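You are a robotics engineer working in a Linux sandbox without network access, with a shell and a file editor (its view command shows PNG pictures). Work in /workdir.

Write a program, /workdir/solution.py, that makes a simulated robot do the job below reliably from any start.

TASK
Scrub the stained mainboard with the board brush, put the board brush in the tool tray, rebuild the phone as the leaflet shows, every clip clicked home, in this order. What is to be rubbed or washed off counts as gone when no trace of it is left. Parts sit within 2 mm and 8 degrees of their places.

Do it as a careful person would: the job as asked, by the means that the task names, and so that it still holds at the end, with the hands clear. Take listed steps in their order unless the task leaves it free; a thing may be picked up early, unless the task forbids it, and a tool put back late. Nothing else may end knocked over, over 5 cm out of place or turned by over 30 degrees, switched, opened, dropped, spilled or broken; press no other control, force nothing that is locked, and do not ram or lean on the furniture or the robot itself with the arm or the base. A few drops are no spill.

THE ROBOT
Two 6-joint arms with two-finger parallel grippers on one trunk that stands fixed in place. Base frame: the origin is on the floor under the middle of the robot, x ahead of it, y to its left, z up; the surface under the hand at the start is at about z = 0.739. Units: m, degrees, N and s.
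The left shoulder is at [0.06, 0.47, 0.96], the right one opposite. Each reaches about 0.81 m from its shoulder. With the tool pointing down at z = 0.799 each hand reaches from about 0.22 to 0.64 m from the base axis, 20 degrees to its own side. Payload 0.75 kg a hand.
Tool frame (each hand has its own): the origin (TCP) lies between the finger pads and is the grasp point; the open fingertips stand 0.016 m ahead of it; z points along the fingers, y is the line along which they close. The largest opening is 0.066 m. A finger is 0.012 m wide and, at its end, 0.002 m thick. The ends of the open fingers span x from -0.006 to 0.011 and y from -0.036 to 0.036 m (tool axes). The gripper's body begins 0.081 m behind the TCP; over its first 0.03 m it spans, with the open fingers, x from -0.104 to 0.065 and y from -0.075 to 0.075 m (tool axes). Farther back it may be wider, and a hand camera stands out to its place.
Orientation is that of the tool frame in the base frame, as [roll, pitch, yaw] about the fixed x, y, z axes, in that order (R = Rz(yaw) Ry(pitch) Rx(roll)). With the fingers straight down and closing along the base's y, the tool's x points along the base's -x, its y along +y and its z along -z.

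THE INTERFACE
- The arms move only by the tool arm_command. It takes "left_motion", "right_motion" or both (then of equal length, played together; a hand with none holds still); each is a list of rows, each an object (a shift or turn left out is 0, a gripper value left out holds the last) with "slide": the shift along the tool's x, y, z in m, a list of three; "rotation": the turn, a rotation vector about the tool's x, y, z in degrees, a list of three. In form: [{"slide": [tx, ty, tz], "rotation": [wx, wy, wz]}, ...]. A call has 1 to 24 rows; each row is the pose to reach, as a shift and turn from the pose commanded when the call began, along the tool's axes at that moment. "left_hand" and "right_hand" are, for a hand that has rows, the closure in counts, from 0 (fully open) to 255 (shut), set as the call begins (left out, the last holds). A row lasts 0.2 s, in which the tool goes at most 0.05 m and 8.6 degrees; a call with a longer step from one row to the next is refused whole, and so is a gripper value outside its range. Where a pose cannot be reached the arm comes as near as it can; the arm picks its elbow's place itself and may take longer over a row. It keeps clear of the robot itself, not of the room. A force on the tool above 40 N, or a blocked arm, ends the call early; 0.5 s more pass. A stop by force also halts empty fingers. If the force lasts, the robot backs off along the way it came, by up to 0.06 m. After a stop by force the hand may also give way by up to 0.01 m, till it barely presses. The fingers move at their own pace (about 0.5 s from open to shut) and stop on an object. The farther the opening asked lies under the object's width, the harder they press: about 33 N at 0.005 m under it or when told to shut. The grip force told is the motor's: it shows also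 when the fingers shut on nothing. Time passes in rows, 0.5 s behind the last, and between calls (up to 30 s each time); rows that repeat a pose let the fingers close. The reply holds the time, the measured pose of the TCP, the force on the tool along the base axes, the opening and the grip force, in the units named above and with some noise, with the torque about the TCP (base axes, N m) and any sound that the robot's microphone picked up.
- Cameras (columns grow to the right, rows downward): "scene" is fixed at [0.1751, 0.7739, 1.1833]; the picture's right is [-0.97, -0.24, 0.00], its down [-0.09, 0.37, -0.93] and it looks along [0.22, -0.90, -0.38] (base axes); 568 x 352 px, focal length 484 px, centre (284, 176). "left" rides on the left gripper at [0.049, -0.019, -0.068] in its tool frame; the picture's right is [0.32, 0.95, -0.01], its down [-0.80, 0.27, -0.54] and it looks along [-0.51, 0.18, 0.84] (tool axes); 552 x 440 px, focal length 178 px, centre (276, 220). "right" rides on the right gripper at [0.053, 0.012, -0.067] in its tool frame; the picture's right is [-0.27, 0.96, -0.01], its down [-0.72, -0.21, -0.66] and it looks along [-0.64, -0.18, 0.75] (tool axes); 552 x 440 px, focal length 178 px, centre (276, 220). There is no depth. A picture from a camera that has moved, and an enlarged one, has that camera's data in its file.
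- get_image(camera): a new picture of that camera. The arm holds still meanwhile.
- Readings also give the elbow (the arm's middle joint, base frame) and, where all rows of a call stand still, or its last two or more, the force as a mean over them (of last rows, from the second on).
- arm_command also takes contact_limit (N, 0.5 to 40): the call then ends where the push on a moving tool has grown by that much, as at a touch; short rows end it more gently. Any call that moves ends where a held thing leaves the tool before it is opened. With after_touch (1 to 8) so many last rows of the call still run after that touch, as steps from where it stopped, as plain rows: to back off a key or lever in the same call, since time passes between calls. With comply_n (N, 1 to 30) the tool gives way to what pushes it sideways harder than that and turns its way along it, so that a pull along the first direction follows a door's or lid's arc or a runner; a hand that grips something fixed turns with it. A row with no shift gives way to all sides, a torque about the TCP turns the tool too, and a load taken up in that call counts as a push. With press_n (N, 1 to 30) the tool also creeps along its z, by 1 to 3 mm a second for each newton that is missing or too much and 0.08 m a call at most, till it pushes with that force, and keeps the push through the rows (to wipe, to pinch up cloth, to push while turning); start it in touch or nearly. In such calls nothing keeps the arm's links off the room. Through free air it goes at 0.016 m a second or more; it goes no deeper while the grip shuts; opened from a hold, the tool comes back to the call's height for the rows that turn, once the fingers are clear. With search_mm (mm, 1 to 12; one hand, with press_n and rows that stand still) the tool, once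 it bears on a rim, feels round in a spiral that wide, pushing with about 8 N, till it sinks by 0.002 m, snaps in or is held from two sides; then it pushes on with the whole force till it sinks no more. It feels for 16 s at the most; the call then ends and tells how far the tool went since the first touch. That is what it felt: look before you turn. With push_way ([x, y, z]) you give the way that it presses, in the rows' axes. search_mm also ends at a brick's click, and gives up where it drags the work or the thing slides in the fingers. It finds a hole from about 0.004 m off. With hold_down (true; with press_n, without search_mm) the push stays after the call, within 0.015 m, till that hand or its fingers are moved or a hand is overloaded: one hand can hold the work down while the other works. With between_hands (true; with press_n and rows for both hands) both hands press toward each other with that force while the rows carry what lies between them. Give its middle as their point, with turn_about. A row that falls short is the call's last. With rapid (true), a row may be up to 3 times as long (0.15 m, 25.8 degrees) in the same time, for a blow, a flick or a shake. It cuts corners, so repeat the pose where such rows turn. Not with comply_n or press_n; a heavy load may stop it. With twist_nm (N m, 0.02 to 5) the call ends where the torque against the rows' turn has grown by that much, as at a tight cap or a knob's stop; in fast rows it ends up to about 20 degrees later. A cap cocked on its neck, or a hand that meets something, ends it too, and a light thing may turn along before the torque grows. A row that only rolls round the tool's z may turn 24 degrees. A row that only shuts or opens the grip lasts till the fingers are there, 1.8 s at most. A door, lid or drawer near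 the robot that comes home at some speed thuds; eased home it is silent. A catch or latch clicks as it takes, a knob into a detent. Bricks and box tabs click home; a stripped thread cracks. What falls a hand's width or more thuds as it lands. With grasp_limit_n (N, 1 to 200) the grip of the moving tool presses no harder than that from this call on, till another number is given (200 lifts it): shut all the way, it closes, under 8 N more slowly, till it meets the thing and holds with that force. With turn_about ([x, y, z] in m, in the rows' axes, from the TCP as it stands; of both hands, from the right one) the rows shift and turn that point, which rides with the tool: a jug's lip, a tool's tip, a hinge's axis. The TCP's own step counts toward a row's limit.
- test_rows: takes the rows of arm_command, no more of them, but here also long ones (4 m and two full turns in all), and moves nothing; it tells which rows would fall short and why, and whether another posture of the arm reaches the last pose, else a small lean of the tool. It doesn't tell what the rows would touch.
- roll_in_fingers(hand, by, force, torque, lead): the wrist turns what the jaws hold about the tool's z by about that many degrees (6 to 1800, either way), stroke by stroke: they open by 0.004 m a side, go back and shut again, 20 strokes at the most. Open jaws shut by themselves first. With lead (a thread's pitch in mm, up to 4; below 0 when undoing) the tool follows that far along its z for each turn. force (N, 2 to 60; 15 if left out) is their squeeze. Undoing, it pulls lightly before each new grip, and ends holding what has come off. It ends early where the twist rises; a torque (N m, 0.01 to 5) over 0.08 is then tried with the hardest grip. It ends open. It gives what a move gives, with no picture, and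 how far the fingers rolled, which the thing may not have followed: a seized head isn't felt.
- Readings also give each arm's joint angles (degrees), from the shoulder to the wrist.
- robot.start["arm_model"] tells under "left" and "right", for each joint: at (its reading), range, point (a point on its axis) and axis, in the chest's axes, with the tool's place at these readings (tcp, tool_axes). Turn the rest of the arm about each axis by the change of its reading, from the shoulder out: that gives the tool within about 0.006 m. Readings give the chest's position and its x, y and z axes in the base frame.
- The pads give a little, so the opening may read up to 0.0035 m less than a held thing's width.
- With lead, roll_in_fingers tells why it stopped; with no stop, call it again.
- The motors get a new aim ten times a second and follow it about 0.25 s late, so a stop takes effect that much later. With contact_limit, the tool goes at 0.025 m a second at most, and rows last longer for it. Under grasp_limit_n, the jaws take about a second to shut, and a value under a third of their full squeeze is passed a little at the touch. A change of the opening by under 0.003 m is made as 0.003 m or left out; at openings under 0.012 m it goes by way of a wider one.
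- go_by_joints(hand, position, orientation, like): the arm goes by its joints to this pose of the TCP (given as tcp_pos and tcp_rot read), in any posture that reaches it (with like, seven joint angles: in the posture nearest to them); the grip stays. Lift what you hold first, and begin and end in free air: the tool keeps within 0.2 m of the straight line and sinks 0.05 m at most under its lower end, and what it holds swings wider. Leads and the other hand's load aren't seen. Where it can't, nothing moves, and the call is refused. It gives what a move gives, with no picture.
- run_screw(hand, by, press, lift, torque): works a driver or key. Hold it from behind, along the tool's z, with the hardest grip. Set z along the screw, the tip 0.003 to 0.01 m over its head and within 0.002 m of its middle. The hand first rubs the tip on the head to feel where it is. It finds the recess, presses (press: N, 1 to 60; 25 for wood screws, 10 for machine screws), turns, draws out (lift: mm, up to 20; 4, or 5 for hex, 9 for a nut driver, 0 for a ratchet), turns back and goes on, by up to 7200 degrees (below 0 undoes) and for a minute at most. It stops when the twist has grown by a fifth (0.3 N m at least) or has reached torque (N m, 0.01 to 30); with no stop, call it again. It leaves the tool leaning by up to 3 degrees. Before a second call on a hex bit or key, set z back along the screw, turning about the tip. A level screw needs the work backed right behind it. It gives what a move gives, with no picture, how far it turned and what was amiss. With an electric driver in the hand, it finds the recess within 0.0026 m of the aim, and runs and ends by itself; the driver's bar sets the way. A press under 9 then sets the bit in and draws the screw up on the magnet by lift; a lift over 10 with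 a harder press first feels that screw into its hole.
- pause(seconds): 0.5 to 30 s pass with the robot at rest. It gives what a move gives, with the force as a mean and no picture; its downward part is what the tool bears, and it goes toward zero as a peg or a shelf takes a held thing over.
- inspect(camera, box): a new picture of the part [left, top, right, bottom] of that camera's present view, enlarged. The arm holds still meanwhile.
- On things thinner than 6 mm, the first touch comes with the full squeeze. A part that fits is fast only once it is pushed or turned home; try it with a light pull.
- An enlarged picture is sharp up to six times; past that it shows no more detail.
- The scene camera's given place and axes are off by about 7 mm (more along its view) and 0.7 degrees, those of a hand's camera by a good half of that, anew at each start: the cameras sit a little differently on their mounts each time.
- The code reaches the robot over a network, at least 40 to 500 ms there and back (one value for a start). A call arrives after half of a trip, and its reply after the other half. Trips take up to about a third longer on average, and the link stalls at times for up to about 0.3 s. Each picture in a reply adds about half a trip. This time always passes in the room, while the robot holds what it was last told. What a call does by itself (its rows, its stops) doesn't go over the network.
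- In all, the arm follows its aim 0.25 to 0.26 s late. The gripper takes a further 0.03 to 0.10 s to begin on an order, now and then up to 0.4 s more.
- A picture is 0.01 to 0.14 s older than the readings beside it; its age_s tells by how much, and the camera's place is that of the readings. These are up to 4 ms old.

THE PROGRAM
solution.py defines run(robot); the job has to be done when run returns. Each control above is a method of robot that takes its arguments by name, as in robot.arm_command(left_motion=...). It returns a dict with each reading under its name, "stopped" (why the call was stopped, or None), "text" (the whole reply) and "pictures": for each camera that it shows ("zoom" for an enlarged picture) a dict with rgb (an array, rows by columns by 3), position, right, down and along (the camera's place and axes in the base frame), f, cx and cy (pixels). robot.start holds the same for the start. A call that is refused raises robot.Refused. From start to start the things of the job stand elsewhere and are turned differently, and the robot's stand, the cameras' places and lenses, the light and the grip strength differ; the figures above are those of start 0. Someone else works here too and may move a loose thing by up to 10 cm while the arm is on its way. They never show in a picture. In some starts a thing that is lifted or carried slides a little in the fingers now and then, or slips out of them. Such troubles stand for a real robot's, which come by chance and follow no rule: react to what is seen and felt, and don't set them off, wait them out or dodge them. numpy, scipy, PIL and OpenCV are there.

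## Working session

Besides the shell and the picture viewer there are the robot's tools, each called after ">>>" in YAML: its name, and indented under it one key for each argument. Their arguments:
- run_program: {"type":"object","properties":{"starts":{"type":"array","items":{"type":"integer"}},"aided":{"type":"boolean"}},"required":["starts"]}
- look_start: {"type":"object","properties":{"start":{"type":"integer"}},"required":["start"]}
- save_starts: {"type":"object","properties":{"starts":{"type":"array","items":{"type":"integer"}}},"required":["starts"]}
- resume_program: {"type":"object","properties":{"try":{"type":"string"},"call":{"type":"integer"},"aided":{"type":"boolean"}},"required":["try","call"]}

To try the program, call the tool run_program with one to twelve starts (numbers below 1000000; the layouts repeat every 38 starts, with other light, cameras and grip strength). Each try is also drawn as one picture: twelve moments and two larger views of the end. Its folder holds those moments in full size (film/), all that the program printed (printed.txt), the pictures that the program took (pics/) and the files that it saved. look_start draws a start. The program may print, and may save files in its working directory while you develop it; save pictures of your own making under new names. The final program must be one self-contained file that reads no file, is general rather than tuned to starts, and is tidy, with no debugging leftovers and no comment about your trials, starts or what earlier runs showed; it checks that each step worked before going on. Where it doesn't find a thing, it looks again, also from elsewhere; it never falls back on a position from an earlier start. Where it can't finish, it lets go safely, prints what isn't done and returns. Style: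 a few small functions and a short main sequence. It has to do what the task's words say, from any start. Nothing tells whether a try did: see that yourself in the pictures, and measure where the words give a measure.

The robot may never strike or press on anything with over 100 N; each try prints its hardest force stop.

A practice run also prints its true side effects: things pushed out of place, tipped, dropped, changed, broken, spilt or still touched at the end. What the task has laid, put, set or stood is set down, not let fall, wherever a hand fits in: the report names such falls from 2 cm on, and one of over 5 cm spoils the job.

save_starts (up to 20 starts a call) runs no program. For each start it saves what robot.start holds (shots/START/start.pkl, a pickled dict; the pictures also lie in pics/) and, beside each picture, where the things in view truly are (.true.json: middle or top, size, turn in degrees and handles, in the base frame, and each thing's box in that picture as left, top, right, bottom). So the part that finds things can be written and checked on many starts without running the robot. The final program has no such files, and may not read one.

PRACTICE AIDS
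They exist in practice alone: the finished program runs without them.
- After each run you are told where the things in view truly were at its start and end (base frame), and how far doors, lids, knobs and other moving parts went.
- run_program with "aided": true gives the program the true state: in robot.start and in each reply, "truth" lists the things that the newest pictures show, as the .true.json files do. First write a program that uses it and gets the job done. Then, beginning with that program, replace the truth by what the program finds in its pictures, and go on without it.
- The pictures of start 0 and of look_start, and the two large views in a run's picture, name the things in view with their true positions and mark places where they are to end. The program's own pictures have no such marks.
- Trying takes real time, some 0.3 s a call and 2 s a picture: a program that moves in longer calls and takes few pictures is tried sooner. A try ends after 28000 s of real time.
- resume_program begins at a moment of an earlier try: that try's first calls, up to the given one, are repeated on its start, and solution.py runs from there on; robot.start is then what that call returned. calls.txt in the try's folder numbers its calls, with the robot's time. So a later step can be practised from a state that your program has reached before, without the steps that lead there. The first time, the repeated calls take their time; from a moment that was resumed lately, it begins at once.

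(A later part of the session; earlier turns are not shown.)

```bash
cd /workdir && cat src/e_arm.py
```

```text
# -------------------------------------------------------------------- arms

class Trouble(Exception):
    """A step did not work."""


class Lost(Exception):
    """A thing is nowhere to be found."""


def rows_between(A, B, shift, turn):
    """In how many steps of at most this shift and turn the pose A gets to B."""
    move = as_vector(inv(A) @ B)
    return int(max(norm(move[:3]) / shift, norm(move[3:]) / turn)) + 1


def hand_pose(tip, yaw, lean=0):
    """The tool pose with the fingertips there, pointing down and leaning toward the heading yaw."""
    return pose(tip, yaw * Z) @ spin((180 - lean) * Y) @ pose(-TIP)


class Arm:
    """One arm, commanded joint by joint so that its sag and friction can be allowed for."""
    # Command minus angle, in the middle of the friction, for the levers of the upper arm, the forearm and the hand.
    SAG = -np.array([[0, 0, 0], [.96, .64, .13], [0, .45, .08], [0, 0, 0], [0, 0, .35], [0, 0, 0]])
    FRICTION = np.array([.33, .66, .42, .14, .12, .27])     # half the dead band; the shoulder's per degree of sag
    SCATTER = np.array([.06, .12, .18, .14, .2, .12])       # of where a joint comes to rest
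    STIFFNESS = np.radians([43, 265, 227, 10, 37, 10.4]) * 1000     # N mm per degree
    LIFT_LIMIT = 69.9

    def __init__(self, robot, belief, side):
        self.robot, self.belief, self.side = robot, belief, side
        self.slot, self.load, self.clicks, self.q = belief.reserve(belief.ARM_DOUBT), None, 0, 0
        belief.lasting += list(self.slot)
        self.fence = SHOULDER["right"][1]       # how far to the right it goes of its own accord
        self.read(robot.start)
        picture = robot.start["pictures"][side]
        self.focal, self.middle = picture["f"], np.array([picture["cx"], picture["cy"]])
        self.given_mount, self.mount_readings = inv(forward(side, self.q)) @ camera_pose(picture), []
        self.command, self.trim, self.friction = self.q, np.zeros(6), self.FRICTION
        self.trim_doubt, self.friction_doubt = (0.5 * self.SCATTER) ** 2, (0.12 * self.FRICTION) ** 2
        self.fingers = Thing("fingers", None)
        belief.put(self.fingers, np.eye(4), np.zeros(6), self)

    def call(self, control, **arguments):
        try:
            reply = getattr(self.robot, control)(**arguments)
        except self.robot.Refused as refusal:
            raise Trouble(f"{control} was refused: {refusal}") from None
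        self.clicks += sum(line.count("snap") for line in reply["text"].splitlines() if line.startswith("heard"))
        return reply

    # what is known about it

    def read(self, reply):
        def value(name):
            return np.array(reply[f"{self.side}_{name}"], float)
        before, self.q = self.q, np.delete(value("joint angles"), 2)
        self.travel = min(1, norm((self.q - before) * [1, 1, .5, 1, .5, .3]) / 30)
        self.belief.loosen(self.slot, np.sqrt(self.travel) * self.belief.ARM_DRIFT)
        self.poses = [pose(value("tcp_pos") * 1000,
                           Rotation.from_euler("xyz", value("tcp_rot"), degrees=True).as_rotvec(degrees=True))]
        self.angles, self.force, self.opening = self.q, value("contact_force"), 1000 * value("opening")
        self.squeeze, self.reply, self.view = value("finger_force"), reply, View()
        self.fuse()

    def fuse(self):
        """The joint angles that agree best with all readings taken at this posture."""
        back = inv(forward(self.side, self.angles))
        weight = np.sqrt(len(self.poses)) / np.array([.12, .12, .12, .05, .05, .05])
        miss = np.mean([as_vector(back @ T) for T in self.poses], 0)
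        A = np.r_[jacobian(self.side, self.angles) * weight[:, None], np.eye(6) / 0.04]
        self.q = self.angles + np.linalg.lstsq(A, np.r_[miss * weight, np.zeros(6)], rcond=None)[0]

    @staticmethod
    def levers(q):
        return np.sin(np.radians([q[1] + 11, q[1] + q[2], q[1] + q[2] + q[4]]))

    def bending(self, q):
        """How each offset and bend of the error model shows in the joints."""
        return np.c_[np.eye(6), np.eye(6)[:, [1, 2, 4]] * (self.levers(q) - [.85, .95, 0])]

    def sensitivity(self):
        J = jacobian(self.side, self.q + self.offsets(self.q))
        return np.c_[J @ self.bending(self.q), np.r_[self.tool[:3, :3].T, np.zeros((3, 3))]]

    def offsets(self, q):
        return self.bending(q) @ self.belief.state[self.slot[:9]]

    def pose_at(self, q):
        return pose(self.belief.state[self.slot[9:12]]) @ forward(self.side, q + self.offsets(q))

    def joints_for(self, T):
        q = inverse(self.side, pose(-self.belief.state[self.slot[9:12]]) @ T)
        return q - self.offsets(q - self.offsets(q))

    @property
    def tool(self):
        return self.pose_at(self.q)

    @property
    def tip(self):
        return apply(self.tool, TIP)

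    @property
    def mount(self):
        return self.given_mount @ nudge(self.belief.state[self.slot[12:]])

    @property
    def eye(self):
        return self.tool @ self.mount

    # its camera

    def snap(self, point=None, size=0):
        """Add a picture to the view from this posture: whole, or enlarged to a patch of that size at the point."""
        while self.travel > 0.01:
            self.read(self.call("pause", seconds=0.5))
        if point is None:
            picture = self.call("get_image", camera=self.side)["pictures"][self.side]
        else:
            seen = apply(inv(self.eye), point)
            scale = self.focal / max(seen[2], 10)
            half = self.middle * np.clip(size * scale / (2 * self.middle[1]), 1 / 6, 1)
            centre = np.clip(seen[:2] * scale + self.middle, half, 2 * self.middle - half)
            box = [float(v) for v in np.r_[centre - half, centre + half]]
            picture = self.call("inspect", camera=self.side, box=box)["pictures"]["zoom"]
        told = camera_pose(picture) @ inv(self.given_mount)
        self.mount_readings.append(as_vector(inv(told) @ self.poses[0]))
        self.poses.append(told @ nudge(np.mean(self.mount_readings, 0)))
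        self.fuse()
        self.view.add(picture)
        DEBUG.picture(self, picture)

    def sight(self, hiding=()):
        """The view from this posture, but for what the fingers and these things hide, and its eye."""
        bodies = [apply(self.tool, blade) for blade in Fingers(self.opening).blades(60)]
        bodies += [apply(thing.place, thing.shape.points) for thing in hiding]
        self.view.screen_off([apply(inv(self.eye), body) for body in bodies])
        return self.view, self.eye

    def see(self, thing, least=0.35, within=0, yaws=(-6, -3, 0, 3, 6), hiding=()):
        """Match a thing in the pictures taken at this posture, after a search within so many mm of its place."""
        if thing is not self.fingers:
            self.sight(hiding)
        hints, shape = [None], thing.shape
        if within:
            T, _, S = self.belief.expect(self, thing)
            ray = inv(T)[:3, 3]
            doubt = np.sqrt(ray @ S[:3, :3] @ ray) / (ray @ ray)
            planes = [pose(k * doubt * T[:3, 3]) @ T @ pose(shape.face * Z)
                      for k in ((-1.6, -0.8, 0, 0.8, 1.6) if doubt * shape.radius > 1.5 * shape.step else (0,))]
            hints += [Survey(self.view, plane, shape.radius + 5 * shape.step + within, shape.step).find(shape, yaws)[0][1]
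                      for plane in planes]
        return self.belief.observe(self, self.view, thing, least, hints)

    # its motion

    def dead_band(self, q):
        """What the friction's measure is multiplied by: the shoulder's grows with its load."""
        return np.array([1, -self.SAG[1] @ self.levers(q), 1, 1, 1, 1])

    def lead(self, q, ways=0, force=0):
        """The command that brings the joints, moving these ways, to these angles with the tool bearing down so hard."""
        down = -force * forward(self.side, q)[2, :3]
        give = np.degrees(jacobian(self.side, q).T) @ np.r_[down, np.radians(np.cross(TIP, down))] / self.STIFFNESS
        return q + self.SAG @ self.levers(q) + self.trim + ways * self.friction * self.dead_band(q) + give

    def swing(self, T):
        """Go through free air by the joints. This also sets the command to a known pose."""
        q = self.lead(self.joints_for(T))
        aim = forward(self.side, q)
        angles = Rotation.from_matrix(aim[:3, :3]).as_euler("xyz", degrees=True)
        self.read(self.call("go_by_joints", hand=self.side, position=list(aim[:3, 3] / 1000), orientation=list(angles),
                            like=list(np.insert(q, 2, 0))))
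        self.command = q

    def send(self, commands, opening=None, **options):
        """Play rows of joint commands."""
        if opening is not None:
            options[f"{self.side}_hand"] = int(round(255 * np.clip(1 - opening / 66, 0, 1)))
        rows = [self.command]
        for q in np.minimum(commands, [360, self.LIFT_LIMIT, 360, 360, 360, 360]):
            n = rows_between(forward(self.side, rows[-1]), forward(self.side, q), 46, 8)
            rows += list(np.linspace(rows[-1], q, n + 1)[1:])
        for k in range(1, len(rows), 24):
            chunk, back = rows[k:k + 24], inv(forward(self.side, self.command))
            moves = [as_vector(back @ forward(self.side, q)) for q in chunk]
            options[f"{self.side}_motion"] = [{"slide": list(m[:3] / 1000), "rotation": list(m[3:])} for m in moves]
            self.read(self.call("arm_command", **options))
            self.command = self.q if self.reply["stopped"] else chunk[-1]
            DEBUG.move(self)
            if self.reply["stopped"]:
                raise Trouble(self.reply["stopped"])
            if "out of reach" in self.reply["text"]:
                self.swing(pose([2, 0, 2]) @ self.tool)

    def grip(self, opening, rows=3, **options):
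        self.send([self.command] * rows, opening, **options)

    def go(self, *goals, pace=30, force=0, **options):
        """Move the tool in straight lines through these poses, easing out of the first and into the last."""
        poses = [self.tool]
        for start, goal in zip([self.tool, *goals], goals):
            n = rows_between(start, goal, pace, 6.5)
            poses += [between(start, goal, step / n) for step in range(1, n + 1)]
        poses[1:1] = [between(*poses[:2], 0.3)]
        poses[-1:-1] = [between(*poses[-2:], 0.65)]
        path = [self.joints_for(T) for T in poses[1:]]
        ways = np.tanh(np.diff([self.q, *path], axis=0) / [.02, .01, .01, .2, .2, .15])
        self.send([self.lead(q, way, force) for q, way in zip(path, ways)], **options)

    def rise(self, height, pace=6):
        self.go(raised(self.tool, height), pace=pace)

    def adjust(self, step):
        """Make one small step of the joints, and learn their trim and friction from the miss."""
        before, way = self.q, np.tanh(step / [.01, .01, .01, .2, .2, .15])
        command = self.lead(before + step, way)
        if abs(command - self.command)[:3].max() < 0.15 and not step[1]:
            # The motors ignore a command that barely changes, so vary the shoulder's within its dead band.
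            command[1] += np.copysign(0.2, command[1] - self.command[1])
        self.send([command])
        stuck = (abs(self.q - before) < 0.04) * [1, 1, 1, 0, 0, 1]
        miss, way = (before + step - self.q + 0.1 * way * stuck).clip(-.5, .5), way * self.dead_band(before)
        gain = (step != 0) / (self.trim_doubt + way ** 2 * self.friction_doubt + self.SCATTER ** 2)
        self.trim = (self.trim + gain * self.trim_doubt * miss).clip(-2.5 * self.SCATTER, 2.5 * self.SCATTER)
        self.friction = (self.friction + gain * self.friction_doubt * way * miss).clip(*np.outer([.5, 1.6], self.FRICTION))
        self.trim_doubt = self.trim_doubt * (1 - gain * self.trim_doubt) + (0.02 * self.FRICTION) ** 2
        self.friction_doubt = self.friction_doubt * (1 - gain * way ** 2 * self.friction_doubt) + (0.02 * self.FRICTION) ** 2

    def steer(self, goal, points, across, upright, tries=40):
        """Adjust the joints till these points of the tool are within so many mm of where the goal has them."""
        scale = np.r_[np.tile([across, across, upright], len(points)), 2.5, 2.5, 2.5]
        self.trim_doubt = np.maximum(self.trim_doubt, (0.3 * self.SCATTER) ** 2)
        for attempt in range(tries + 1):
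            T = self.tool
            J = np.kron(np.eye(2), T[:3, :3]) @ jacobian(self.side, self.q + self.offsets(self.q))
            levers = np.radians(np.dot(points, T[:3, :3].T))
            A = np.vstack([J[:3] + np.cross(J[3:].T, lever).T for lever in levers] + [J[3:]]) / scale[:, None]
            miss = np.r_[(apply(goal, points) - apply(T, points)).ravel(), as_vector(goal @ inv(T))[3:]] / scale
            DEBUG.steer(self, attempt, miss * scale, len(points))
            if abs(miss).max() < 1 + attempt / tries or attempt == tries:
                DEBUG.steered(self)
                return abs(miss).max() < 2
            self.adjust(self.best_step(A, miss))

    @staticmethod
    def best_step(A, miss):
        """The step that removes the miss with the fewest of the three heavy joints, which stay put when unused."""
        for heavy in ((0, 0, 0), (0, 1, 0), (0, 0, 1), (1, 0, 0), (0, 1, 1), (1, 1, 0), (1, 1, 1)):
            used = A * [*heavy, 1, 1, 1]
            step = np.linalg.solve(used.T @ used + 0.3 * np.eye(6), used.T @ miss)
            if abs(A @ step - miss).max() < 0.85 - 0.15 * sum(heavy):
                break
        return step

    def push(self, force, T):
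        """Bear down with this force on what holds the tool up at the pose T."""
        command = self.lead(self.joints_for(T), np.sign(force) * np.eye(6)[1], force)
        self.send([(self.command + command) / 2, command])
```

```bash
cd /workdir && cat src/f_plan.py src/h_bench.py
```

```text
# ---------------------------------------------------------------- planning

CARRY = 46      # how high over the table the fingertips travel
BODY = np.c_[polygon(65, 25, 0, 50, -104, 25, -104, -25, 0, -50, 65, -25), np.full(6, -81)]    # the gripper's corners
SHANKS = np.concatenate([Fingers(20).blades(length) for length in (25, 50)])[:, [4, 7]].reshape(-1, 3)


def hand_angles(T):
    """The yaw and the lean of a tool pose."""
    yaw = heading(T[:, 1]) - 90
    return yaw, heading([-T[2, 2], T[:3, 2] @ spin(yaw * Z)[:3, 0]])


def spread(poses, points):
    """The points at each of many poses."""
    return points @ np.swapaxes(poses[..., :3, :3], -1, -2) + poses[..., None, :3, 3]


def off_trunk(T):
    """How far the gripper's body stays from the robot's own at these tool poses."""
    return (spread(T, BODY) @ [1, 0, 0.3]).min(-1) - 434


def strain(arm, T):
    """How awkward tool poses are for an arm; infinite where it cannot take them."""
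    q = inverse(arm.side, T) - arm.offsets(np.array([0, 62, 45, 0, 45, 0]))
    _, lift, elbow, twist, bend, roll = np.moveaxis(abs(q), -1, 0)
    lean = np.degrees(np.arccos(np.clip(-T[..., 2, 2], -1, 1)))
    terms = [lean / 40, (55 - elbow) / 15, (lift - 64) / 4, twist / 70, (28 - bend) / 15, roll / 300, 1 - off_trunk(T) / 35]
    possible = (lift < 70) & (elbow > 20) & (twist < 100) & (bend > 15) & (bend < 118) & (roll < 160) & (terms[-1] < 1)
    return np.where(possible, np.square(np.maximum(terms, 0)).sum(0), np.inf)


def effort(bench, T):
    """The strain of tool poses for each arm; infinite too where the hand would meet the jig or the trays."""
    cost = np.array([strain(arm, T) for arm in bench.arms])
    some = np.isfinite(cost).any(0)
    x, y, z = np.moveaxis(spread(inv(bench.phone.pose) @ T[some], np.r_[BODY, SHANKS]), -1, 0)
    blocked = ((abs(x) < 102) & (abs(y) < 60) & (z < 7)).any(1) | (z[:, :len(BODY)] < 16 - JIG).any(1)
    cost[:, some] += np.where(blocked, np.inf, 0)
    return cost


def aloft(arm, T, height=CARRY):
    return raised(T, max(0, arm.belief.table + height - apply(T, TIP)[2]))


def in_reach(arm, T, elbow=45):
    """The pose, shifted as far as it takes to keep the hand over the bench and the elbow bent."""
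    T = pose([max(0, 25 - off_trunk(T)), max(0, arm.fence - T[1, 3]), 0]) @ T
    inward = pose(-2 * unit((T[:3, 3] - SHOULDER[arm.side]) * [T[0, 3] > 330, 1, 0]))
    while arm.joints_for(T)[2] < elbow:
        T = inward @ T
    return T


def route(arm, A, B):
    """Tool poses from A to B along which the wrist stays within its limits and a held thing stays level."""
    (yaw_a, lean_a), (yaw_b, lean_b) = hand_angles(A), hand_angles(B)
    q_a, q_b = arm.joints_for(A), arm.joints_for(B)
    turn = wrap(yaw_b - yaw_a)
    for turn in (turn, turn - np.copysign(360, turn)):
        n = int(max(norm(B[:3, 3] - A[:3, 3]) / 29, np.hypot(turn, lean_b - lean_a) / 6.3)) + 1
        stops = np.linspace([*apply(A, TIP), yaw_a, lean_a], [*apply(B, TIP), yaw_a + turn, lean_b], n + 1)
        path = [in_reach(arm, hand_pose(s[:3], *s[3:]), min(40, q_a[2], q_b[2])) for s in stops[1:-1]] + [B]
        q = np.array([q_a] + [arm.joints_for(T) for T in path])
        if abs(np.diff(q, axis=0)).max() < 45 and abs(q[1:, [3, 5]]).max() < 172 and q[:, 4].max() < 124:
            return path
    return None


def pinch(lean, depth):
    """The tool pose with the blades centred on the origin and their lowest corner so far under it."""
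    T = hand_pose([0, 0, 5 * abs(np.sin(np.radians(lean))) - depth], 0, lean)
    blade = apply(T, np.r_[BLADE_END[1:3], BLADE_END[1:3] + 30 * BLADE_TAPER[1:3]])
    corner = blade[:2, 2].argmin()
    sides = [np.interp(0, blade[i, 2] + [0, 1e-3, 2e-3], blade[i, 0]) for i in ([corner, 0, 2], [corner, 1, 3])]
    return pose(-np.mean(sides) * X) @ T


def on_posts(item, table):
    return tilt(item.pose) < 10 and POST - 4 < item.pose[2, 3] - table < POST + 4.5


def grasps(item, table):
    """All ways to pinch an item where it lies: tool poses, widths, and what speaks against each."""
    options, floor = [], table + TRAY if on_posts(item, table) else item.foot
    for x, y, yaw, width, against in item.grips:
        centre, closing = apply(item.pose, [x, y, item.waist]), (item.pose @ spin(yaw * Z))[:3, 1]
        fingers = Fingers(width + 6).outline()[::7]
        for lean in range(-40, 51, 5):
            T = pinch(lean, min(item.depth, centre[2] - floor))
            for flip, shift in product((-90, 90), (0,) if item.thin else (0, -3.5, 3.5)):
                G = pose(centre, (heading(closing) + flip) * Z) @ pose(shift * X) @ T
                crowded = 0 if on_posts(item, table) else item.clutter(apply(inv(item.pose) @ G, fingers))
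                missed = sum(np.exp(-(norm(as_vector(inv(G) @ item.pose @ M)[3:]) / 25) ** 2) for M in item.misses)
                options.append((G, width, against + abs(shift) / 4 + 15 * closing[2] ** 2 + 25 * crowded + 2 * missed))
    return [np.array(column) for column in zip(*options)]


def hindrance(phone, T, widths):
    """How far fingers round things of these widths have to stay over the tool poses T, to clear what is in the phone."""
    tips = np.array([np.concatenate(Fingers(width + 3).blades(4)) for width in widths])
    return np.maximum(0, -phone.shape.clearance(spread(inv(phone.pose) @ T, tips), 2.5))


def easiest(bench, cost, starts, ends, widths):
    """Of the ways to carry, indexed by arm, end and grasp, the cheapest that a wrist can follow."""
    for a, end, g in zip(*np.unravel_index(np.argsort(cost, None)[:150], cost.shape)):
        arm = bench.arms[a]
        if np.isfinite(cost[a, end, g]) and route(arm, aloft(arm, starts[g]), aloft(arm, ends[end, g])):
            return Carry(arm, starts[g], widths[g], ends[end, g], end, cost[a, end, g])
    return Carry(None, None, 0, None, 0, np.inf)


Carry = namedtuple("Carry", "arm start width end goal cost")


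def plan_carry(bench, item, goals, stops=()):
    """The first leg of the easiest way to one of the goals, if need be by way of stops on the table."""
    starts, widths, against = grasps(item, bench.belief.table)
    ends = np.array([*goals, *stops])[:, None] @ inv(level(item.pose)) @ starts
    cost, is_stop = effort(bench, ends), np.arange(len(ends)) >= len(goals)
    if isinstance(item, Part):
        cost[:, ~is_stop] += (hindrance(bench.phone, ends[~is_stop], widths) / 3) ** 2
    rest = np.where(is_stop, np.inf, 0)
    for _ in range(2):
        onward = (cost + rest[:, None]).min(1, keepdims=True)
        rest[is_stop] = 1.5 + 1.5 * item.thin + (cost + onward).min((0, 2))[is_stop]
    rest += norm(ends[:, 0, :3, 1] - starts[0, :3, 1], axis=1) * item.shape.radius / 150
    return easiest(bench, (effort(bench, starts) + against)[:, None] + cost + rest[:, None], starts, ends, widths)


def plan_turn(bench, item, stops):
    """The carry to one of the stops that turns an item farthest toward upright."""
    starts, widths, against = grasps(item, bench.belief.table)
    options = [(stop[:3, 3] + height * Z, heading(stop[:3, 3] - shoulder), lean) for stop in stops[::len(stops) // 6 + 1]
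               for shoulder in SHOULDER.values() for lean in range(-45, 61, 5) for height in (8, 14, 20)]
    ends = np.array([hand_pose(*option) for option in options])
    up = unit(item.pose[:3, 2] @ starts[:, :3, :3] * [1, 0, 1])
    askew = np.degrees(np.arccos(np.clip(ends[:, 2, :3] @ up.T, -1, 1)))
    release = effort(bench, ends) + [(tip[2] - bench.belief.table) / 15 for tip, _, _ in options]
    cost = (effort(bench, starts) + against)[:, None] + release[..., None] + askew / 12 + 5 * (askew > 91)
    return easiest(bench, cost, starts, np.broadcast_to(ends[:, None], (*askew.shape, 4, 4)), widths)


# --------------------------------------------------------------- the bench

class Scan:
    """A sharp picture of a square of the table from high above, kept to be searched."""

    def __init__(self, arm, aim, height=290, turn=0):
        aim, self.half = np.r_[aim[:2], arm.belief.table + POST], 0.43 * (height + 85)
        travel(arm, overlook(arm, aim, height, turn), opening=66)
        self.plane = pose(aim - self.half / 5 * unit(arm.tool[:3, 0] * [1, 1, 0]))
        arm.snap()
        for corner in box(self.half, self.half):
            arm.snap(apply(self.plane, [*corner, 0]), 1.3 * self.half)
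        self.view, eye = arm.sight()[0].flattened(inv(arm.eye) @ self.plane, self.half + 35, 0.7)
        self.eye = arm.eye @ eye
        self.spots = self.survey(1.6).spots(8)
        DEBUG.scan(self, arm)

    def survey(self, cell, spot=None):
        plane, half = (inv(self.eye) @ self.plane, self.half + 30 * cell) if spot is None else (spot, 16)
        return Survey(self.view, plane, half, cell, TRAY_WHITE)

    def find(self, thing):
        """Where a thing may lie, as (likeness, pose)."""
        shape, lies = thing.shape, thing.lies(1.6)
        if shape.radius < 12:
            found = [max((self.survey(0.7, spot).find(shape, yaws, 1, attitude)[0] for attitude, yaws in lies[:2]), key=first)
                     for spot in self.spots]
        else:
            found = self.survey(np.clip(shape.radius / 30, 1.2, 2)).find(shape, lies[0][1], 2)
        return [(likeness, self.eye @ T) for likeness, T in found]


def candidates(scans, thing, passed):
    """Points where the scans suggest a thing, the likeliest first, but none near the points passed."""
    points = []
    for likeness, T in sorted((found for scan in scans for found in scan.find(thing)), key=first, reverse=True):
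        if all(norm((T[:3, 3] - point)[:2]) > 12 for point in points + passed):
            points.append(apply(T, thing.shape.face * Z))
    return points


class Bench:
    """The two arms and what they know of the things before them."""

    def __init__(self, robot):
        self.belief = Belief(739)
        self.arms, self.arm = [Arm(robot, self.belief, side) for side in ("left", "right")], None
        self.phone, self.parts = Thing("phone frame", Shape(JIG_TOP + FRAME)), phone_parts()
        self.brush = Item("board brush", 1, HEAD_GRIP, 11, 5)
        self.brush.roughness = np.array([1.5, 0.7, 1.5, 8, 1, 0.7])
        self.scans, self.emptied, self.room = [], [], None

    def use(self, arm):
        """Make this the working arm, and take the other one out of its way."""
        if arm is not self.arm:
            if self.arm:
                self.arm.go(aloft(self.arm, self.arm.tool), in_reach(self.arm, aloft(self.arm, self.arm.tool, 130), 60))
            self.arm = None
            for each in sorted(self.arms, key=lambda a: a is arm):
                each.swing(hand_pose([330, (0.6 if each is arm else 0.85) * SHOULDER[each.side][1], 930], 0))
            self.arm = arm
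        return arm

    def arm_for(self, point):
        spans = [norm((point - SHOULDER[arm.side])[:2]) for arm in self.arms]
        return self.use(self.arm if self.arm and spans[self.arms.index(self.arm)] < 640 else self.arms[np.argmin(spans)])

    def find_phone(self, arm):
        for aim in ((440, -50), (420, -250), (420, 150)):
            for likeness, T in Scan(arm, aim).find(self.phone):
                DEBUG.say("phone?", likeness, as_vector(T))
                self.belief.put(self.phone, raised(T, self.belief.table + JIG - T[2, 3]), [30, 30, 0, .02, .02, 5])
                travel(arm, overlook(arm, T[:3, 3], 160))
                if look(arm, self.phone, least=0.55, within=40, yaws=np.add.outer([0, 180], [-6, -3, 0, 3, 6]).ravel()):
                    return
        raise Trouble("the phone frame is not to be seen")

    def calibrate(self, arm):
        """Learn where the camera sits from its view of the fingers, and the joints' errors from views of the phone."""
        travel(arm, overlook(arm, np.r_[330, 0.32 * SHOULDER[arm.side][1], self.belief.table], 90))
        for opening in (66, 33.13, 8.02):
            arm.grip(opening)
            arm.fingers.shape = Fingers(opening - 0.1)
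            for side in (-1, 1) if opening > 30 else (0,):
                arm.snap(apply(arm.tool, TIP + [0, side * opening / 2, -5]), 45)
            arm.see(arm.fingers)
        good = 0
        for distance, turn, lean in 2 * [(120, 0, 10), (85, 70, 0), (65, -60, 15), (55, 0, 35), (60, 0, -10)]:
            travel(arm, overlook(arm, self.phone.pose[:3, 3], distance if good else 120, turn, lean), opening=66)
            for x in (-45, 45):
                arm.snap(apply(self.phone.pose, x * X), 120)
            good += arm.see(self.phone, 0.55, within=40) > 0
            if good == 5:
                return
        raise Trouble(f"the {arm.side} camera does not make out the phone frame")

    def survey(self, turn=0):
        """Scan the whole bench."""
        self.scans, self.emptied = [], []
        for arm in sorted(self.arms, key=lambda a: a is not self.arm):
            inner, outer = self.phone.pose[1, 3] + ([130, 380] if arm.side == "left" else [-110, -290])
            for aim in ((290, inner), (460, inner), (630, inner), (610, outer), (440, outer), (270, outer)):
                self.scans.append(Scan(self.use(arm), aim, turn=turn))

    def get_bearings(self):
        self.find_phone(self.use(self.arms[1]))
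        for arm in self.arms[::-1]:
            self.calibrate(self.use(arm))
            arm.fence = self.phone.pose[1, 3] - 420
            DEBUG.say("cal", self.belief.state[arm.slot], self.belief.table, as_vector(self.phone.pose))
        self.phone.shape = Shape(FRAME)
        self.survey()
        self.stops(self.brush)

    # finding things

    def leads(self, item):
        """Points at which to look for an item, and whether they have to be checked from high up first."""
        if item.pose is None:
            yield from ((point, True) for point in candidates(self.scans, item, self.emptied)[:5])
        else:
            last = item.middle
            yield last, False
            for turn in (0, 70):
                scan = Scan(self.arm_for(last), last, 240, turn)
                yield from ((point, True) for point in candidates([scan], item, [])[:3])
        for turn in (50, -50):
            self.survey(turn)
            yield from ((point, True) for point in candidates(self.scans, item, [])[:7])

    def inspect(self, item, point, height):
        """Look at a point from two sides. Gives the score and the pose of the item there, and the sights."""
        arm, sights = self.arm_for(point), []
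        for side in (-17, 17):
            travel(arm, viewpoint(arm, overlook(arm, point, height), point, side), opening=66)
            arm.snap(point, 2 * item.shape.radius + 65)
            sights.append(arm.sight())
        score, T = recognise(item, sights, point, 20)
        DEBUG.inspected(self, item, point, height, score, T, sights)
        rivals = [part for part in self.parts if part.small and item.small and part is not item and 0.8 < score < 1.2]
        if not -8 < T[2, 3] - self.belief.table < 40 or any(recognise(rival, sights, T[:3, 3], 3)[0] > score for rival in rivals):
            score = 0
        return score, T, sights

    def locate(self, item):
        """Find an item and measure how it lies."""
        for point, doubtful in self.leads(item):
            for height in [280] * doubtful + [45 + item.shape.radius]:
                score, T, sights = self.inspect(item, point, height)
                point = apply(T, item.shape.face * Z)
                if score < (0.85 if height == 280 else 1.1):
                    break
            else:
                flat = tilt(T) < 20 and np.ptp(apply(T, item.shape.corners())[:, 2]) < 1 + item.shape.radius / 20
                self.belief.put(item, level(T) if flat else T, [1.5, 1.5, 1.5, *[0.2 if flat else 3] * 2, 2])
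                item.clutter = Clutter(item, sights)
                self.emptied.append(point)
                return
        raise Lost(f"the {item.name} is nowhere to be seen")

    def find_tool_tray(self):
        """The pose of the floor of the long green tray, and its length and width."""
        for shift in ((-170, -170), (-170, -270), (-170, -50), (-70, -170), (-170, 150), (0, -300)):
            aim = np.maximum(self.phone.pose[:3, 3] + [*shift, 0], [280, -np.inf, 0])
            scan = Scan(self.arm_for(aim), aim, 330, heading(aim - SHOULDER[self.arm.side]))
            red, green, blue = cv2.split(np.log(scan.survey(1).image))
            mask = cv2.morphologyEx(np.uint8((green > red + 0.3) & (green > blue + 0.15)), cv2.MORPH_OPEN, np.ones((3, 3)))
            for contour in cv2.findContours(mask, cv2.RETR_EXTERNAL, cv2.CHAIN_APPROX_SIMPLE)[0]:
                centre, size, yaw = cv2.minAreaRect(contour)
                if 195 < max(size) < 280 and 45 < min(size) < 90:
                    centre = apply(scan.plane, [*np.subtract(centre, len(mask) / 2), TRAY - POST])
                    DEBUG.say("tray", centre, np.round(size), round(yaw), )
                    return pose(centre, (yaw + 90 * (size[1] > size[0])) * Z), np.array([max(size), min(size)])
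        raise Lost("the tool tray is nowhere to be seen")

    def stops(self, item):
        """Level poses of an item on bare table, which is told by the colour around the jig."""
        if not self.arm.load:
            aim = self.phone.pose[:3, 3] * [0.75, 0.4, 0]
            scan = Scan(self.arm, aim, 330, heading(aim - SHOULDER[self.arm.side]))
            survey = scan.survey(3)
            hue = np.log(cv2.GaussianBlur(survey.image, (0, 0), 0.7)) @ [[1, 0, 0], [-1, 1, 0.25], [0, -1, 0]]
            self.grid = np.diag([1 / 3, 1 / 3, 1, 1]) @ pose(np.full(3, 1.5 * len(hue))) @ inv(scan.plane)
            rim = self.cells(apply(self.phone.pose, np.c_[disc(2) * [135, 95], np.zeros(32)]), hue)
            bare = norm(hue - np.median(hue[rim][survey.shown[rim]], 0), axis=2) < 0.13
            bare &= survey.shown & ((features(survey.image)[..., 2:] ** 2).sum(2) < 0.3)
            self.room = 3 * cv2.distanceTransform(np.uint8(bare), cv2.DIST_L2, 3)
            DEBUG.room(survey.image, self.room)
        yaws = range(0, 360 // item.fold, 15)
        places = np.array([pose([x, y, self.belief.table], yaw * Z) for x in np.arange(260, self.phone.pose[0, 3] + 30, 20)
                           for y in range(-260, 261, 20)
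                           if self.room[self.cells(np.array([x, y, 0]), self.room)] > 25 for yaw in yaws]).reshape(-1, 4, 4)
        places = places[self.room[self.cells(spread(places, item.shape.hull[::4]), self.room)].min(1) > 12]
        return np.random.default_rng(len(self.emptied)).permutation(places)[:240]

    def cells(self, points, image):
        cells = apply(self.grid, points).astype(int).clip(0, len(image) - 1)
        return cells[..., 1], cells[..., 0]
```

```bash
cd /workdir && cat src/c_vision.py
```

```text
# ------------------------------------------------------------------ seeing

def camera_pose(picture):
    T = pose(np.array(picture["position"]) * 1000)
    T[:3, :3] = Rotation.from_matrix(np.stack([picture[axis] for axis in ("right", "down", "along")], 1)).as_matrix()
    return T


class View:
    """Pictures that one camera took without moving. Points are in the camera's axes."""

    def __init__(self):
        self.pictures, self.screens = [], []

    def add(self, picture):
        image = cv2.GaussianBlur(np.float32(picture["rgb"]), (0, 0), 0.7) + 12
        self.pictures.append((picture["f"], np.array([picture["cx"], picture["cy"]]) - 0.5, image))
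        self.pictures.sort(key=lambda p: -p[0])

    def screen_off(self, bodies, keep=False):
        """Leave out what lies behind these convex bodies."""
        self.screens = self.screens if keep else []
        for corners in bodies:
            corners = np.c_[corners[:, :2], corners[:, 2].clip(3)]
            hull = corners[cv2.convexHull(np.float32(corners[:, :2] / corners[:, 2:]), returnPoints=False)[:, 0]]
            self.screens.append(unit(np.cross(np.roll(hull, -1, 0), hull)))

    def flattened(self, plane, half, cell):
        """A view with just a square of a plane in it, as an eye far over it would see that; and this eye's pose."""
        image, shown = top_view(self, plane, half, cell)
        view, far = View(), 1e4
        view.pictures = [(far / cell, np.full(2, (len(image) - 1) / 2), np.where(shown[..., None], image, np.nan)[::-1].copy())]
        return view, plane @ pose(far * Z, 180 * X)

    def clear(self, points, margin=0.5):
        free = points[:, 2] > 10
        for normals in self.screens:
            free &= (points @ normals.T).max(1) > margin
        return free

    def sample(self, points):
        """The colours at rows of points, each row from the sharpest picture that holds it, and its focal length."""
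        rays = points[..., :2] / np.maximum(points[..., 2:], 1)
        colours, focal = np.full(points.shape, 12, np.float32), np.zeros(len(points))
        for f, centre, image in self.pictures:
            pixels = np.float32(rays * f + centre)
            inside = (focal == 0) & ((pixels > 1) & (pixels < np.array(image.shape[1::-1]) - 2)).all((1, 2))
            if inside.any():
                colours[inside], focal[inside] = cv2.remap(image, pixels[inside], None, cv2.INTER_LINEAR), f
        return colours, focal


class Edges:
    """How well the pictures show each edge point of a shape, at steps across the edge."""

    def __init__(self, view, edges, T, reach, step):
        points, ways, change = (part[view.clear(apply(T, edges[0]))] for part in edges)
        seen, along = apply(T, points), ways @ T[:3, :3].T
        across = unit(np.cross(seen, along))
        self.step, self.offsets = step, step * np.arange(-round(reach / step), round(reach / step) + 1)
        line = seen[:, None] + across[:, None] * self.offsets[:, None]
        colours, focal = view.sample(np.concatenate([line + s * along[:, None] for s in (-.3, 0, .3)], 1))
        ok = focal > 0
        colours = colours[ok].reshape(-1, 3, len(self.offsets), 3).mean(1)
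        slope = 3 * gaussian_filter1d(colours, 1.2, axis=1, order=1, mode="nearest")
        self.pixel = seen[ok, 2] / focal[ok]
        contrast = slope / colours * np.maximum(1, self.pixel / step)[:, None, None]
        expected = np.nan_to_num(change[ok])[:, None]
        fitting = np.where(norm(expected, axis=2) > 0.5, (1.5 * (unit(contrast) * unit(expected)).sum(2) + .3).clip(0, 1), 1)
        power = (contrast ** 2).sum(2)
        self.score, self.strength = fitting * power / (power + 0.2 ** 2), fitting * norm(slope, axis=2)
        self.weight = np.where(norm(change[ok], axis=1) < 0.3, 0.3, 1)
        self.points, across = points[ok], across[ok] @ T[:3, :3]
        self.slopes = np.c_[across, np.radians(np.cross(self.points, across))]

    def nearest(self, spread):
        """The offset of the likeliest edge at each point, and its score."""
        m, rows = self.strength, np.arange(len(self.strength))
        peak = np.pad((m[:, 1:-1] > m[:, :-2]) & (m[:, 1:-1] >= m[:, 2:]), ((0, 0), (1, 1)))
        merit = peak * self.score * np.sqrt(m) * np.exp(-0.5 * (self.offsets / spread) ** 2)
        k = merit.argmax(1).clip(1, len(self.offsets) - 2)
        a, b, c = m[rows, k - 1], m[rows, k], m[rows, k + 1]
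        return (self.offsets[k] + self.step * (0.5 * (a - c) / (a - 2 * b + c - 1e-9)).clip(-1, 1),
                (peak * self.score)[rows, k])

    def best_move(self, covariance):
        """A random search, within the prior, for the small motion that puts most points on edges."""
        random, root = np.random.default_rng(0), np.linalg.cholesky(covariance)
        some = np.arange(0, len(self.score), len(self.score) // 300 + 1)
        slopes = self.slopes[some] @ root / self.step
        typical = np.sqrt((slopes ** 2).sum(1).mean())
        best = np.zeros((1, 6))
        for spread in (1.3, 0.6, 0.3, 0.15):
            score = gaussian_filter1d(self.score[some], max(0.5, typical * spread / 5), axis=1) * self.weight[some, None]
            tries = np.r_[best, best[np.arange(1200) % len(best)] + spread * random.normal(size=(1200, 6))]
            k = (tries @ slopes.T + len(self.offsets) / 2).astype(int).clip(0, len(self.offsets) - 1)
            merit = score[np.arange(len(some)), k].mean(1) - 0.002 * (tries ** 2).sum(1)
            best = tries[np.argsort(-merit)[:12]]
        return root @ best[0]


def refine(view, shape, T, prior, move, search):
    """Improve the motion from T to a shape in a view, first searching within a covariance.

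    Gives the share of the edges found, the motion, its information matrix and a narrower covariance to search.
    """
    start = T @ nudge(move)
    visible = shape.edges(inv(start)[:3, 3])
    edges = Edges(view, visible, start, 1, 1)
    if len(edges.pixel) < 12:
        return 0.0, move, np.zeros((6, 6)), None
    fine = max(0.12, np.percentile(edges.pixel, 25))
    spread = edges.slopes.T @ edges.slopes / len(edges.slopes)
    doubt = np.sqrt(np.trace(spread @ search))
    edges = Edges(view, visible, start, 3.5 * doubt + 3 * fine, max(fine, doubt / 12))
    if len(edges.pixel):
        move = as_vector(nudge(move) @ nudge(edges.best_move(search)))
    for reach in (max(6 * fine, doubt / 2), 5 * fine, 4 * fine, 3.5 * fine):
        edges = Edges(view, visible, T @ nudge(move), reach + fine, max(0.7 * fine, reach / 10))
        offset, score = edges.nearest(reach / 1.5)
        noise = np.hypot(0.07, 0.3 * edges.pixel) * np.sqrt(5 / shape.step)
        step = np.zeros(6)
        for _ in range(4):
            found = score / (1 + ((offset - edges.slopes @ step) / (reach / 2)) ** 2) ** 2
            weighted = edges.slopes.T * (found * edges.weight / noise ** 2)
            step = np.linalg.solve(weighted @ edges.slopes + prior, weighted @ offset - prior @ move)
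        move = as_vector(nudge(move) @ nudge(step))
    narrower = inv(prior + spread / (doubt / 4.5) ** 2) if doubt > 0.6 else None
    return found @ edges.weight / max(edges.weight.sum(), 10), move, weighted @ edges.slopes, narrower


def fit(view, shape, T, covariance, hint=None):
    """Match a shape near the pose T, or near a hinted pose that tells its bearing and turn."""
    prior, search, best = inv(covariance), covariance, (-1, np.zeros(6))
    if hint is not None:
        ray, told = unit(inv(T)[:3, :3] @ hint[:3, 3]), np.diag([0, 0, 0, 0, 0, 0.1])
        told[:3, :3] = (np.eye(3) - np.outer(ray, ray)) / shape.step ** 2
        search = inv(prior + told)
        best = -1, search @ told @ as_vector(inv(T) @ hint)
    while search is not None:
        *result, search = refine(view, shape, T, prior, best[1], search)
        best = max(best, result, key=first)
    return best


def top_view(view, plane, half, cell):
    """A square of a plane as seen from straight above, and where the pictures show it."""
    steps = np.arange(-round(half / cell), round(half / cell)) * cell
    steps = (steps[:, None] + cell * np.array([.25, .75])).ravel()
    points = np.float32(plane[:3, 3] + steps[:, None] * plane[:3, 0] + steps[:, None, None] * plane[:3, 1])
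    rays = points[..., :2] / np.maximum(points[..., 2:], 1)
    image, shown = np.ones(points.shape, np.float32), np.zeros(points.shape[:2], bool)
    for f, centre, picture in view.pictures[::-1]:
        pixels = np.float32(rays * f + centre)
        layer = cv2.remap(picture, pixels, None, cv2.INTER_LINEAR, borderValue=np.nan)
        inside = np.isfinite(layer[..., 0])
        if (inside & shown).any():
            layer *= image[inside & shown].mean(0) / layer[inside & shown].mean(0)
        image[inside], shown = layer[inside], shown | inside
    shown &= view.clear(points.reshape(-1, 3), 2).reshape(shown.shape)
    image, shown = (cv2.resize(np.float32(a), None, fx=.5, fy=.5, interpolation=cv2.INTER_AREA) for a in (image, shown))
    return image, cv2.erode(shown, np.ones((5, 5))) > 0.9


def features(image):
    """Per pixel: the direction of the edge there, and its signed steps in brightness and in two colour differences."""
    mix = np.float32([[.58, 1.4, -.8], [.58, 0, 1.6], [.58, -1.4, -.8]])
    tone = np.log(cv2.GaussianBlur(image, (0, 0), 0.6)) @ mix
    gx, gy = cv2.Sobel(tone, -1, 1, 0) / 4, cv2.Sobel(tone, -1, 0, 1) / 4
    scale = 1 / np.sqrt((gx ** 2 + gy ** 2).sum(2, keepdims=True) + 0.3 ** 2)
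    gx, gy = gx * scale, gy * scale
    return np.dstack([(gx ** 2 - gy ** 2).sum(2), 2 * (gx * gy).sum(2), gx, gy])


class Survey:
    """Searches a square of a plane for shapes that lie flat in it."""

    def __init__(self, view, plane, half, cell, background=None):
        self.plane, self.cell = plane, cell
        self.image, self.shown = top_view(view, plane, half, cell)
        self.size = cv2.getOptimalDFTSize(len(self.image))
        self.background = background or min(TRAY_WHITE, 1.3 * np.median(np.append(self.image[self.shown], 100)))
        seen = features(self.image) * self.shown[..., None]
        self.spectra = [self.spectrum(a) for a in (seen, (seen ** 2).sum(2), np.float32(self.shown))]

    def spectrum(self, a):
        return fft.rfft2(a, (self.size, self.size), axes=(0, 1))

    def find(self, shape, yaws, count=1, attitude=np.eye(4)):
        """The best places of a shape, as (likeness, pose before the camera)."""
        drawing = shape.drawing(self.cell, self.background, attitude)
        n, best, turn = len(drawing), -1, 0
        span = len(self.image) - n + 1
        for yaw in yaws:
            turned = cv2.warpAffine(drawing, cv2.getRotationMatrix2D(((n - 1) / 2,) * 2, -float(yaw), 1), (n, n),
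                                    borderMode=cv2.BORDER_REPLICATE)
            model, area = features(turned[..., :3]), cv2.dilate(turned[..., 3], np.ones((7, 7)))
            power = (model ** 2).sum(2)
            products = [a * self.spectrum(b).conj() for a, b in zip(self.spectra, (model, area, power))]
            common, seen, shown = (fft.irfft2(p, (self.size, self.size))[:span, :span]
                                   for p in (products[0].sum(2), *products[1:]))
            likeness = 2 * common / (seen + np.maximum(shown, 0.7 * power.sum()))
            best, turn = np.maximum(best, likeness), np.where(likeness > best, yaw, turn)
        places = []
        for _ in range(count):
            row, column = np.unravel_index(best.argmax(), best.shape)
            x, y = (np.array([column, row]) + (1 - span) / 2) * self.cell
            T = pose([x, y, 0], turn[row, column] * Z) @ attitude
            places.append((best[row, column], self.plane @ T @ pose(-shape.face * Z)))
            best = np.where(np.hypot(*(np.indices(best.shape).T - [row, column]).T) < n / 4, -1, best)
        return places

    def spots(self, count):
        """Places, as poses before the camera, where something small stands out from even ground."""
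        def around(image, ring):
            return np.array([np.roll(image, np.round(shift / self.cell).astype(int), (0, 1)) for shift in ring])
        tone = np.log(self.image)
        ring = around(tone, disc(24)[::2])
        ground = np.median(ring, 0)
        inner, outer = (norm(a - ground, axis=3).clip(0, 0.6) for a in (around(tone, [*disc(3)[2::8], *disc(7)[::4]]), ring))
        rough, line = np.sort(outer, 0)[:12].mean(0), np.minimum(outer[:8], outer[8:]).max(0)
        merit = np.float32((inner.mean(0) - 2 * rough - line / 2) * around(self.shown, disc(20)[::4]).all(0))
        peaks = np.argwhere((merit == cv2.dilate(merit, np.ones((9, 9)))) & (merit > 0.08))
        peaks = peaks[np.argsort(-merit[tuple(peaks.T)])[:count]]
        return [self.plane @ pose([x, y, 0]) for y, x in (peaks + (1 - len(merit)) / 2) * self.cell]


def guesses(thing, view, eye, point, within):
    """For each way that a thing may lie: how like it something near the point looks, and its pose in the room."""
    shape, ray = thing.shape, unit(eye[:3, 3] - point)
    facing = np.degrees(np.arccos(ray[2])) * unit(np.cross(Z, ray))
    flat, square_on = (Survey(view, inv(eye) @ pose(point, turn), shape.radius + 5 * shape.step + within, shape.step)
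                       for turn in (0 * Z, facing))
    found = [(flat if tilt(attitude) % 180 == 0 else square_on).find(shape, yaws, 1, attitude)[0]
             for attitude, yaws in thing.lies()]
    return [(likeness, eye @ T) for likeness, T in found]


def triangulate(shape, sights, T):
    """Fit a shape near the pose T in two sights. Gives the share of its edges found, and its pose."""
    ray, slack = unit((inv(T) @ sights[0][1])[:3, 3]), 0.5 ** 2 * np.eye(6)
    covariance, qualities = np.diag([.7, .7, .7, 10, 10, 6]) ** 2, []
    covariance[:3, :3] += 8 ** 2 * np.outer(ray, ray)
    for view, eye in 2 * sights:
        quality, move, information = fit(view, shape, inv(eye) @ T, covariance + slack)
        T, covariance = T @ nudge(move), inv(inv(covariance + slack) + information)
        qualities.append(quality)
    return np.sqrt(qualities[-1] * qualities[-2]), T


def recognise(thing, sights, point, within):
    """A score for the pose near the point that explains two sights best, and that pose. A sight is a view and its eye."""
    def evidence(result):
        likeness, quality, T = result
        shown, usual = (len(thing.shape.edges(eye)[0]) for eye in ((inv(T) @ sights[0][1])[:3, 3], np.array([20, 30, 150])))
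        return likeness + (quality - 0.3) * min(1, shown / usual)

    found = [(*guess, order) for order in (sights, sights[::-1]) for guess in guesses(thing, *order[0], point, within)]
    found = sorted(found, key=lambda guess: (tilt(guess[1]) > 1, -guess[0]))[:6]
    likeness, quality, T = max(((likeness, *triangulate(thing.shape, order, T)) for likeness, T, order in found), key=evidence)
    if thing.fold == 4:
        quality, T = max((triangulate(thing.shape, sights, T @ spin(yaw * Z)) for yaw in range(0, 90, 15)), key=first)
    DEBUG.guess(thing, likeness, quality, T)
    return likeness + quality, T


class Clutter:
    """Where two sights show edges around a thing, which the fingers had better keep away from."""
    CELL = 0.8

    def __init__(self, thing, sights):
        plane, maps = pose([*thing.middle[:2], thing.foot + 6]), []
        for view, eye in sights:
            view.screen_off([apply(inv(eye) @ thing.pose, thing.shape.hull)], keep=True)
            image, shown = top_view(view, inv(eye) @ plane, thing.shape.radius + 28, self.CELL)
            maps.append((features(image)[..., 2:] ** 2).sum(2) ** 2 * shown)
        self.frame, self.map = inv(plane) @ thing.pose, cv2.GaussianBlur(np.mean(maps, 0), (0, 0), 2)

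    def __call__(self, points):
        cells = (apply(self.frame, points) / self.CELL + len(self.map) / 2).astype(int).clip(0, len(self.map) - 1)
        return self.map[cells[:, 1], cells[:, 0]].mean()


class Thing:
    """Something whose pose is tracked: in the room, or in the tool's axes while a hand holds it.

    fold tells in how many turns about its z it looks the same, roughness how far off its shape can make it seem.
    """
    roughness = np.zeros(6)

    def __init__(self, name, shape, fold=1):
        self.name, self.shape, self.fold, self.pose, self.hand, self.slot = name, shape, fold, None, None, None

    @property
    def place(self):
        return self.hand.tool @ self.pose if self.hand else self.pose

    @property
    def middle(self):
        return apply(self.place, self.shape.face * Z)

    @property
    def foot(self):
        return apply(self.place, self.shape.hull)[:, 2].min()

    def lies(self, coarse=1):
        """Attitudes and turns to search it in: upright; if it is small, upside down; if it is chunky, all between."""
        step, chunky = coarse * np.clip(130 / self.shape.radius, 3, 15), self.shape.high[2] > self.shape.radius / 3
        return ([(spin(lean * X), np.arange(0, 360 / self.fold, step)) for lean in (0, 180)[:1 + (self.shape.radius < 18)]]
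                + [(spin(lean * X) @ spin(side * Z), np.arange(0, 360, step)) for lean in (28, 55, 90, 125, 152)
                   for side in np.arange(0, 360 / self.fold, 45 * coarse) if chunky])


class Belief:
    """A Kalman filter over the arms' errors, the height of the table and the poses of things."""
    # per arm: six joint offsets, three bends under weight, a shift of the shoulder and the camera's seat
    ARM_DOUBT = np.array([.7, 1.5, 2, 2.5, 2.5, 2, .7, 1.2, .4, 2, 2, 2, 2.5, 2.5, 4, .3, .3, .3])
    ARM_DRIFT = np.array([0, 0, 0, .04, .04, .04, 0, 0, 0, .25, .25, .25, 0, 0, 0, 0, 0, 0])
    READING = np.diag([.1, .1, .1, .04, .04, .04]) ** 2

    def __init__(self, table):
        self.state, self.covariance, self.things = np.array([table], float), np.array([[12.0 ** 2]]), []
        self.lasting = [0]      # what only views of the phone and of the fingers may change

    @property
    def table(self):
        return self.state[0]

    def reserve(self, doubt):
        slot = np.arange(len(self.state), len(self.state) + len(doubt))
        self.state, self.covariance = np.pad(self.state, (0, len(slot))), np.pad(self.covariance, (0, len(slot)))
        self.loosen(slot, doubt)
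        return slot

    def loosen(self, slot, doubt):
        self.covariance[slot, slot] += np.square(doubt)

    def put(self, thing, T, doubt, hand=None):
        """Start a thing afresh. In the room, the doubt of its height counts from the table."""
        if thing.slot is None:
            thing.slot = self.reserve(np.zeros(6))
            self.things.append(thing)
        thing.pose, thing.hand, P = T, hand, self.covariance
        P[thing.slot], P[:, thing.slot] = 0, 0
        if hand is None:
            P[thing.slot[:3]] = np.outer(T[2, :3], P[0])
            P[:, thing.slot[:3]] = np.outer(P[:, 0], T[2, :3])
        self.loosen(thing.slot, doubt)

    def expect(self, arm, thing):
        """The thing's pose before the arm's camera, how that depends on the state, and its covariance."""
        T = inv(arm.mount if thing.hand is arm else arm.eye) @ thing.pose
        H = np.zeros((6, len(self.state)))
        H[:, thing.slot], H[:, arm.slot[12:]] = np.eye(6), -adjoint(inv(T))
        noise = 1e-2 * self.READING
        if thing.hand is not arm:
            from_tool = adjoint(inv(arm.mount @ T))
            H[:, arm.slot[:12]] = -from_tool @ arm.sensitivity()
            noise = from_tool @ self.READING @ from_tool.T
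        return T, H, H @ self.covariance @ H.T + noise + np.diag(thing.roughness) ** 2

    def observe(self, arm, view, thing, least=0.35, hints=(None,)):
        """Match a thing in a view and learn from it if it is there. Gives the share of its edges found, or 0."""
        T, H, S = self.expect(arm, thing)
        quality, move, information = max((fit(view, thing.shape, T, S, hint) for hint in hints), key=first)
        surprise = np.sqrt(move @ inv(S) @ move)
        DEBUG.fit(arm, view, thing, T, S, move, quality, surprise)
        if quality < least or surprise > 7:
            return 0
        self.update(H, S, move, information, self.lasting if isinstance(thing, Item) else [])
        return quality

    def update(self, H, S, move, information, frozen):
        PH = self.covariance @ H.T
        change, gain = PH @ np.linalg.solve(S, move), PH @ information @ inv(np.eye(6) + S @ information) @ PH.T
        change[frozen] = gain[np.ix_(frozen, frozen)] = 0
        self.covariance -= gain
        self.covariance = (self.covariance + self.covariance.T) / 2 + np.diag(0.02 * change) ** 2
        self.state += change
        for thing in self.things:
            thing.pose = thing.pose @ nudge(change[thing.slot])
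```

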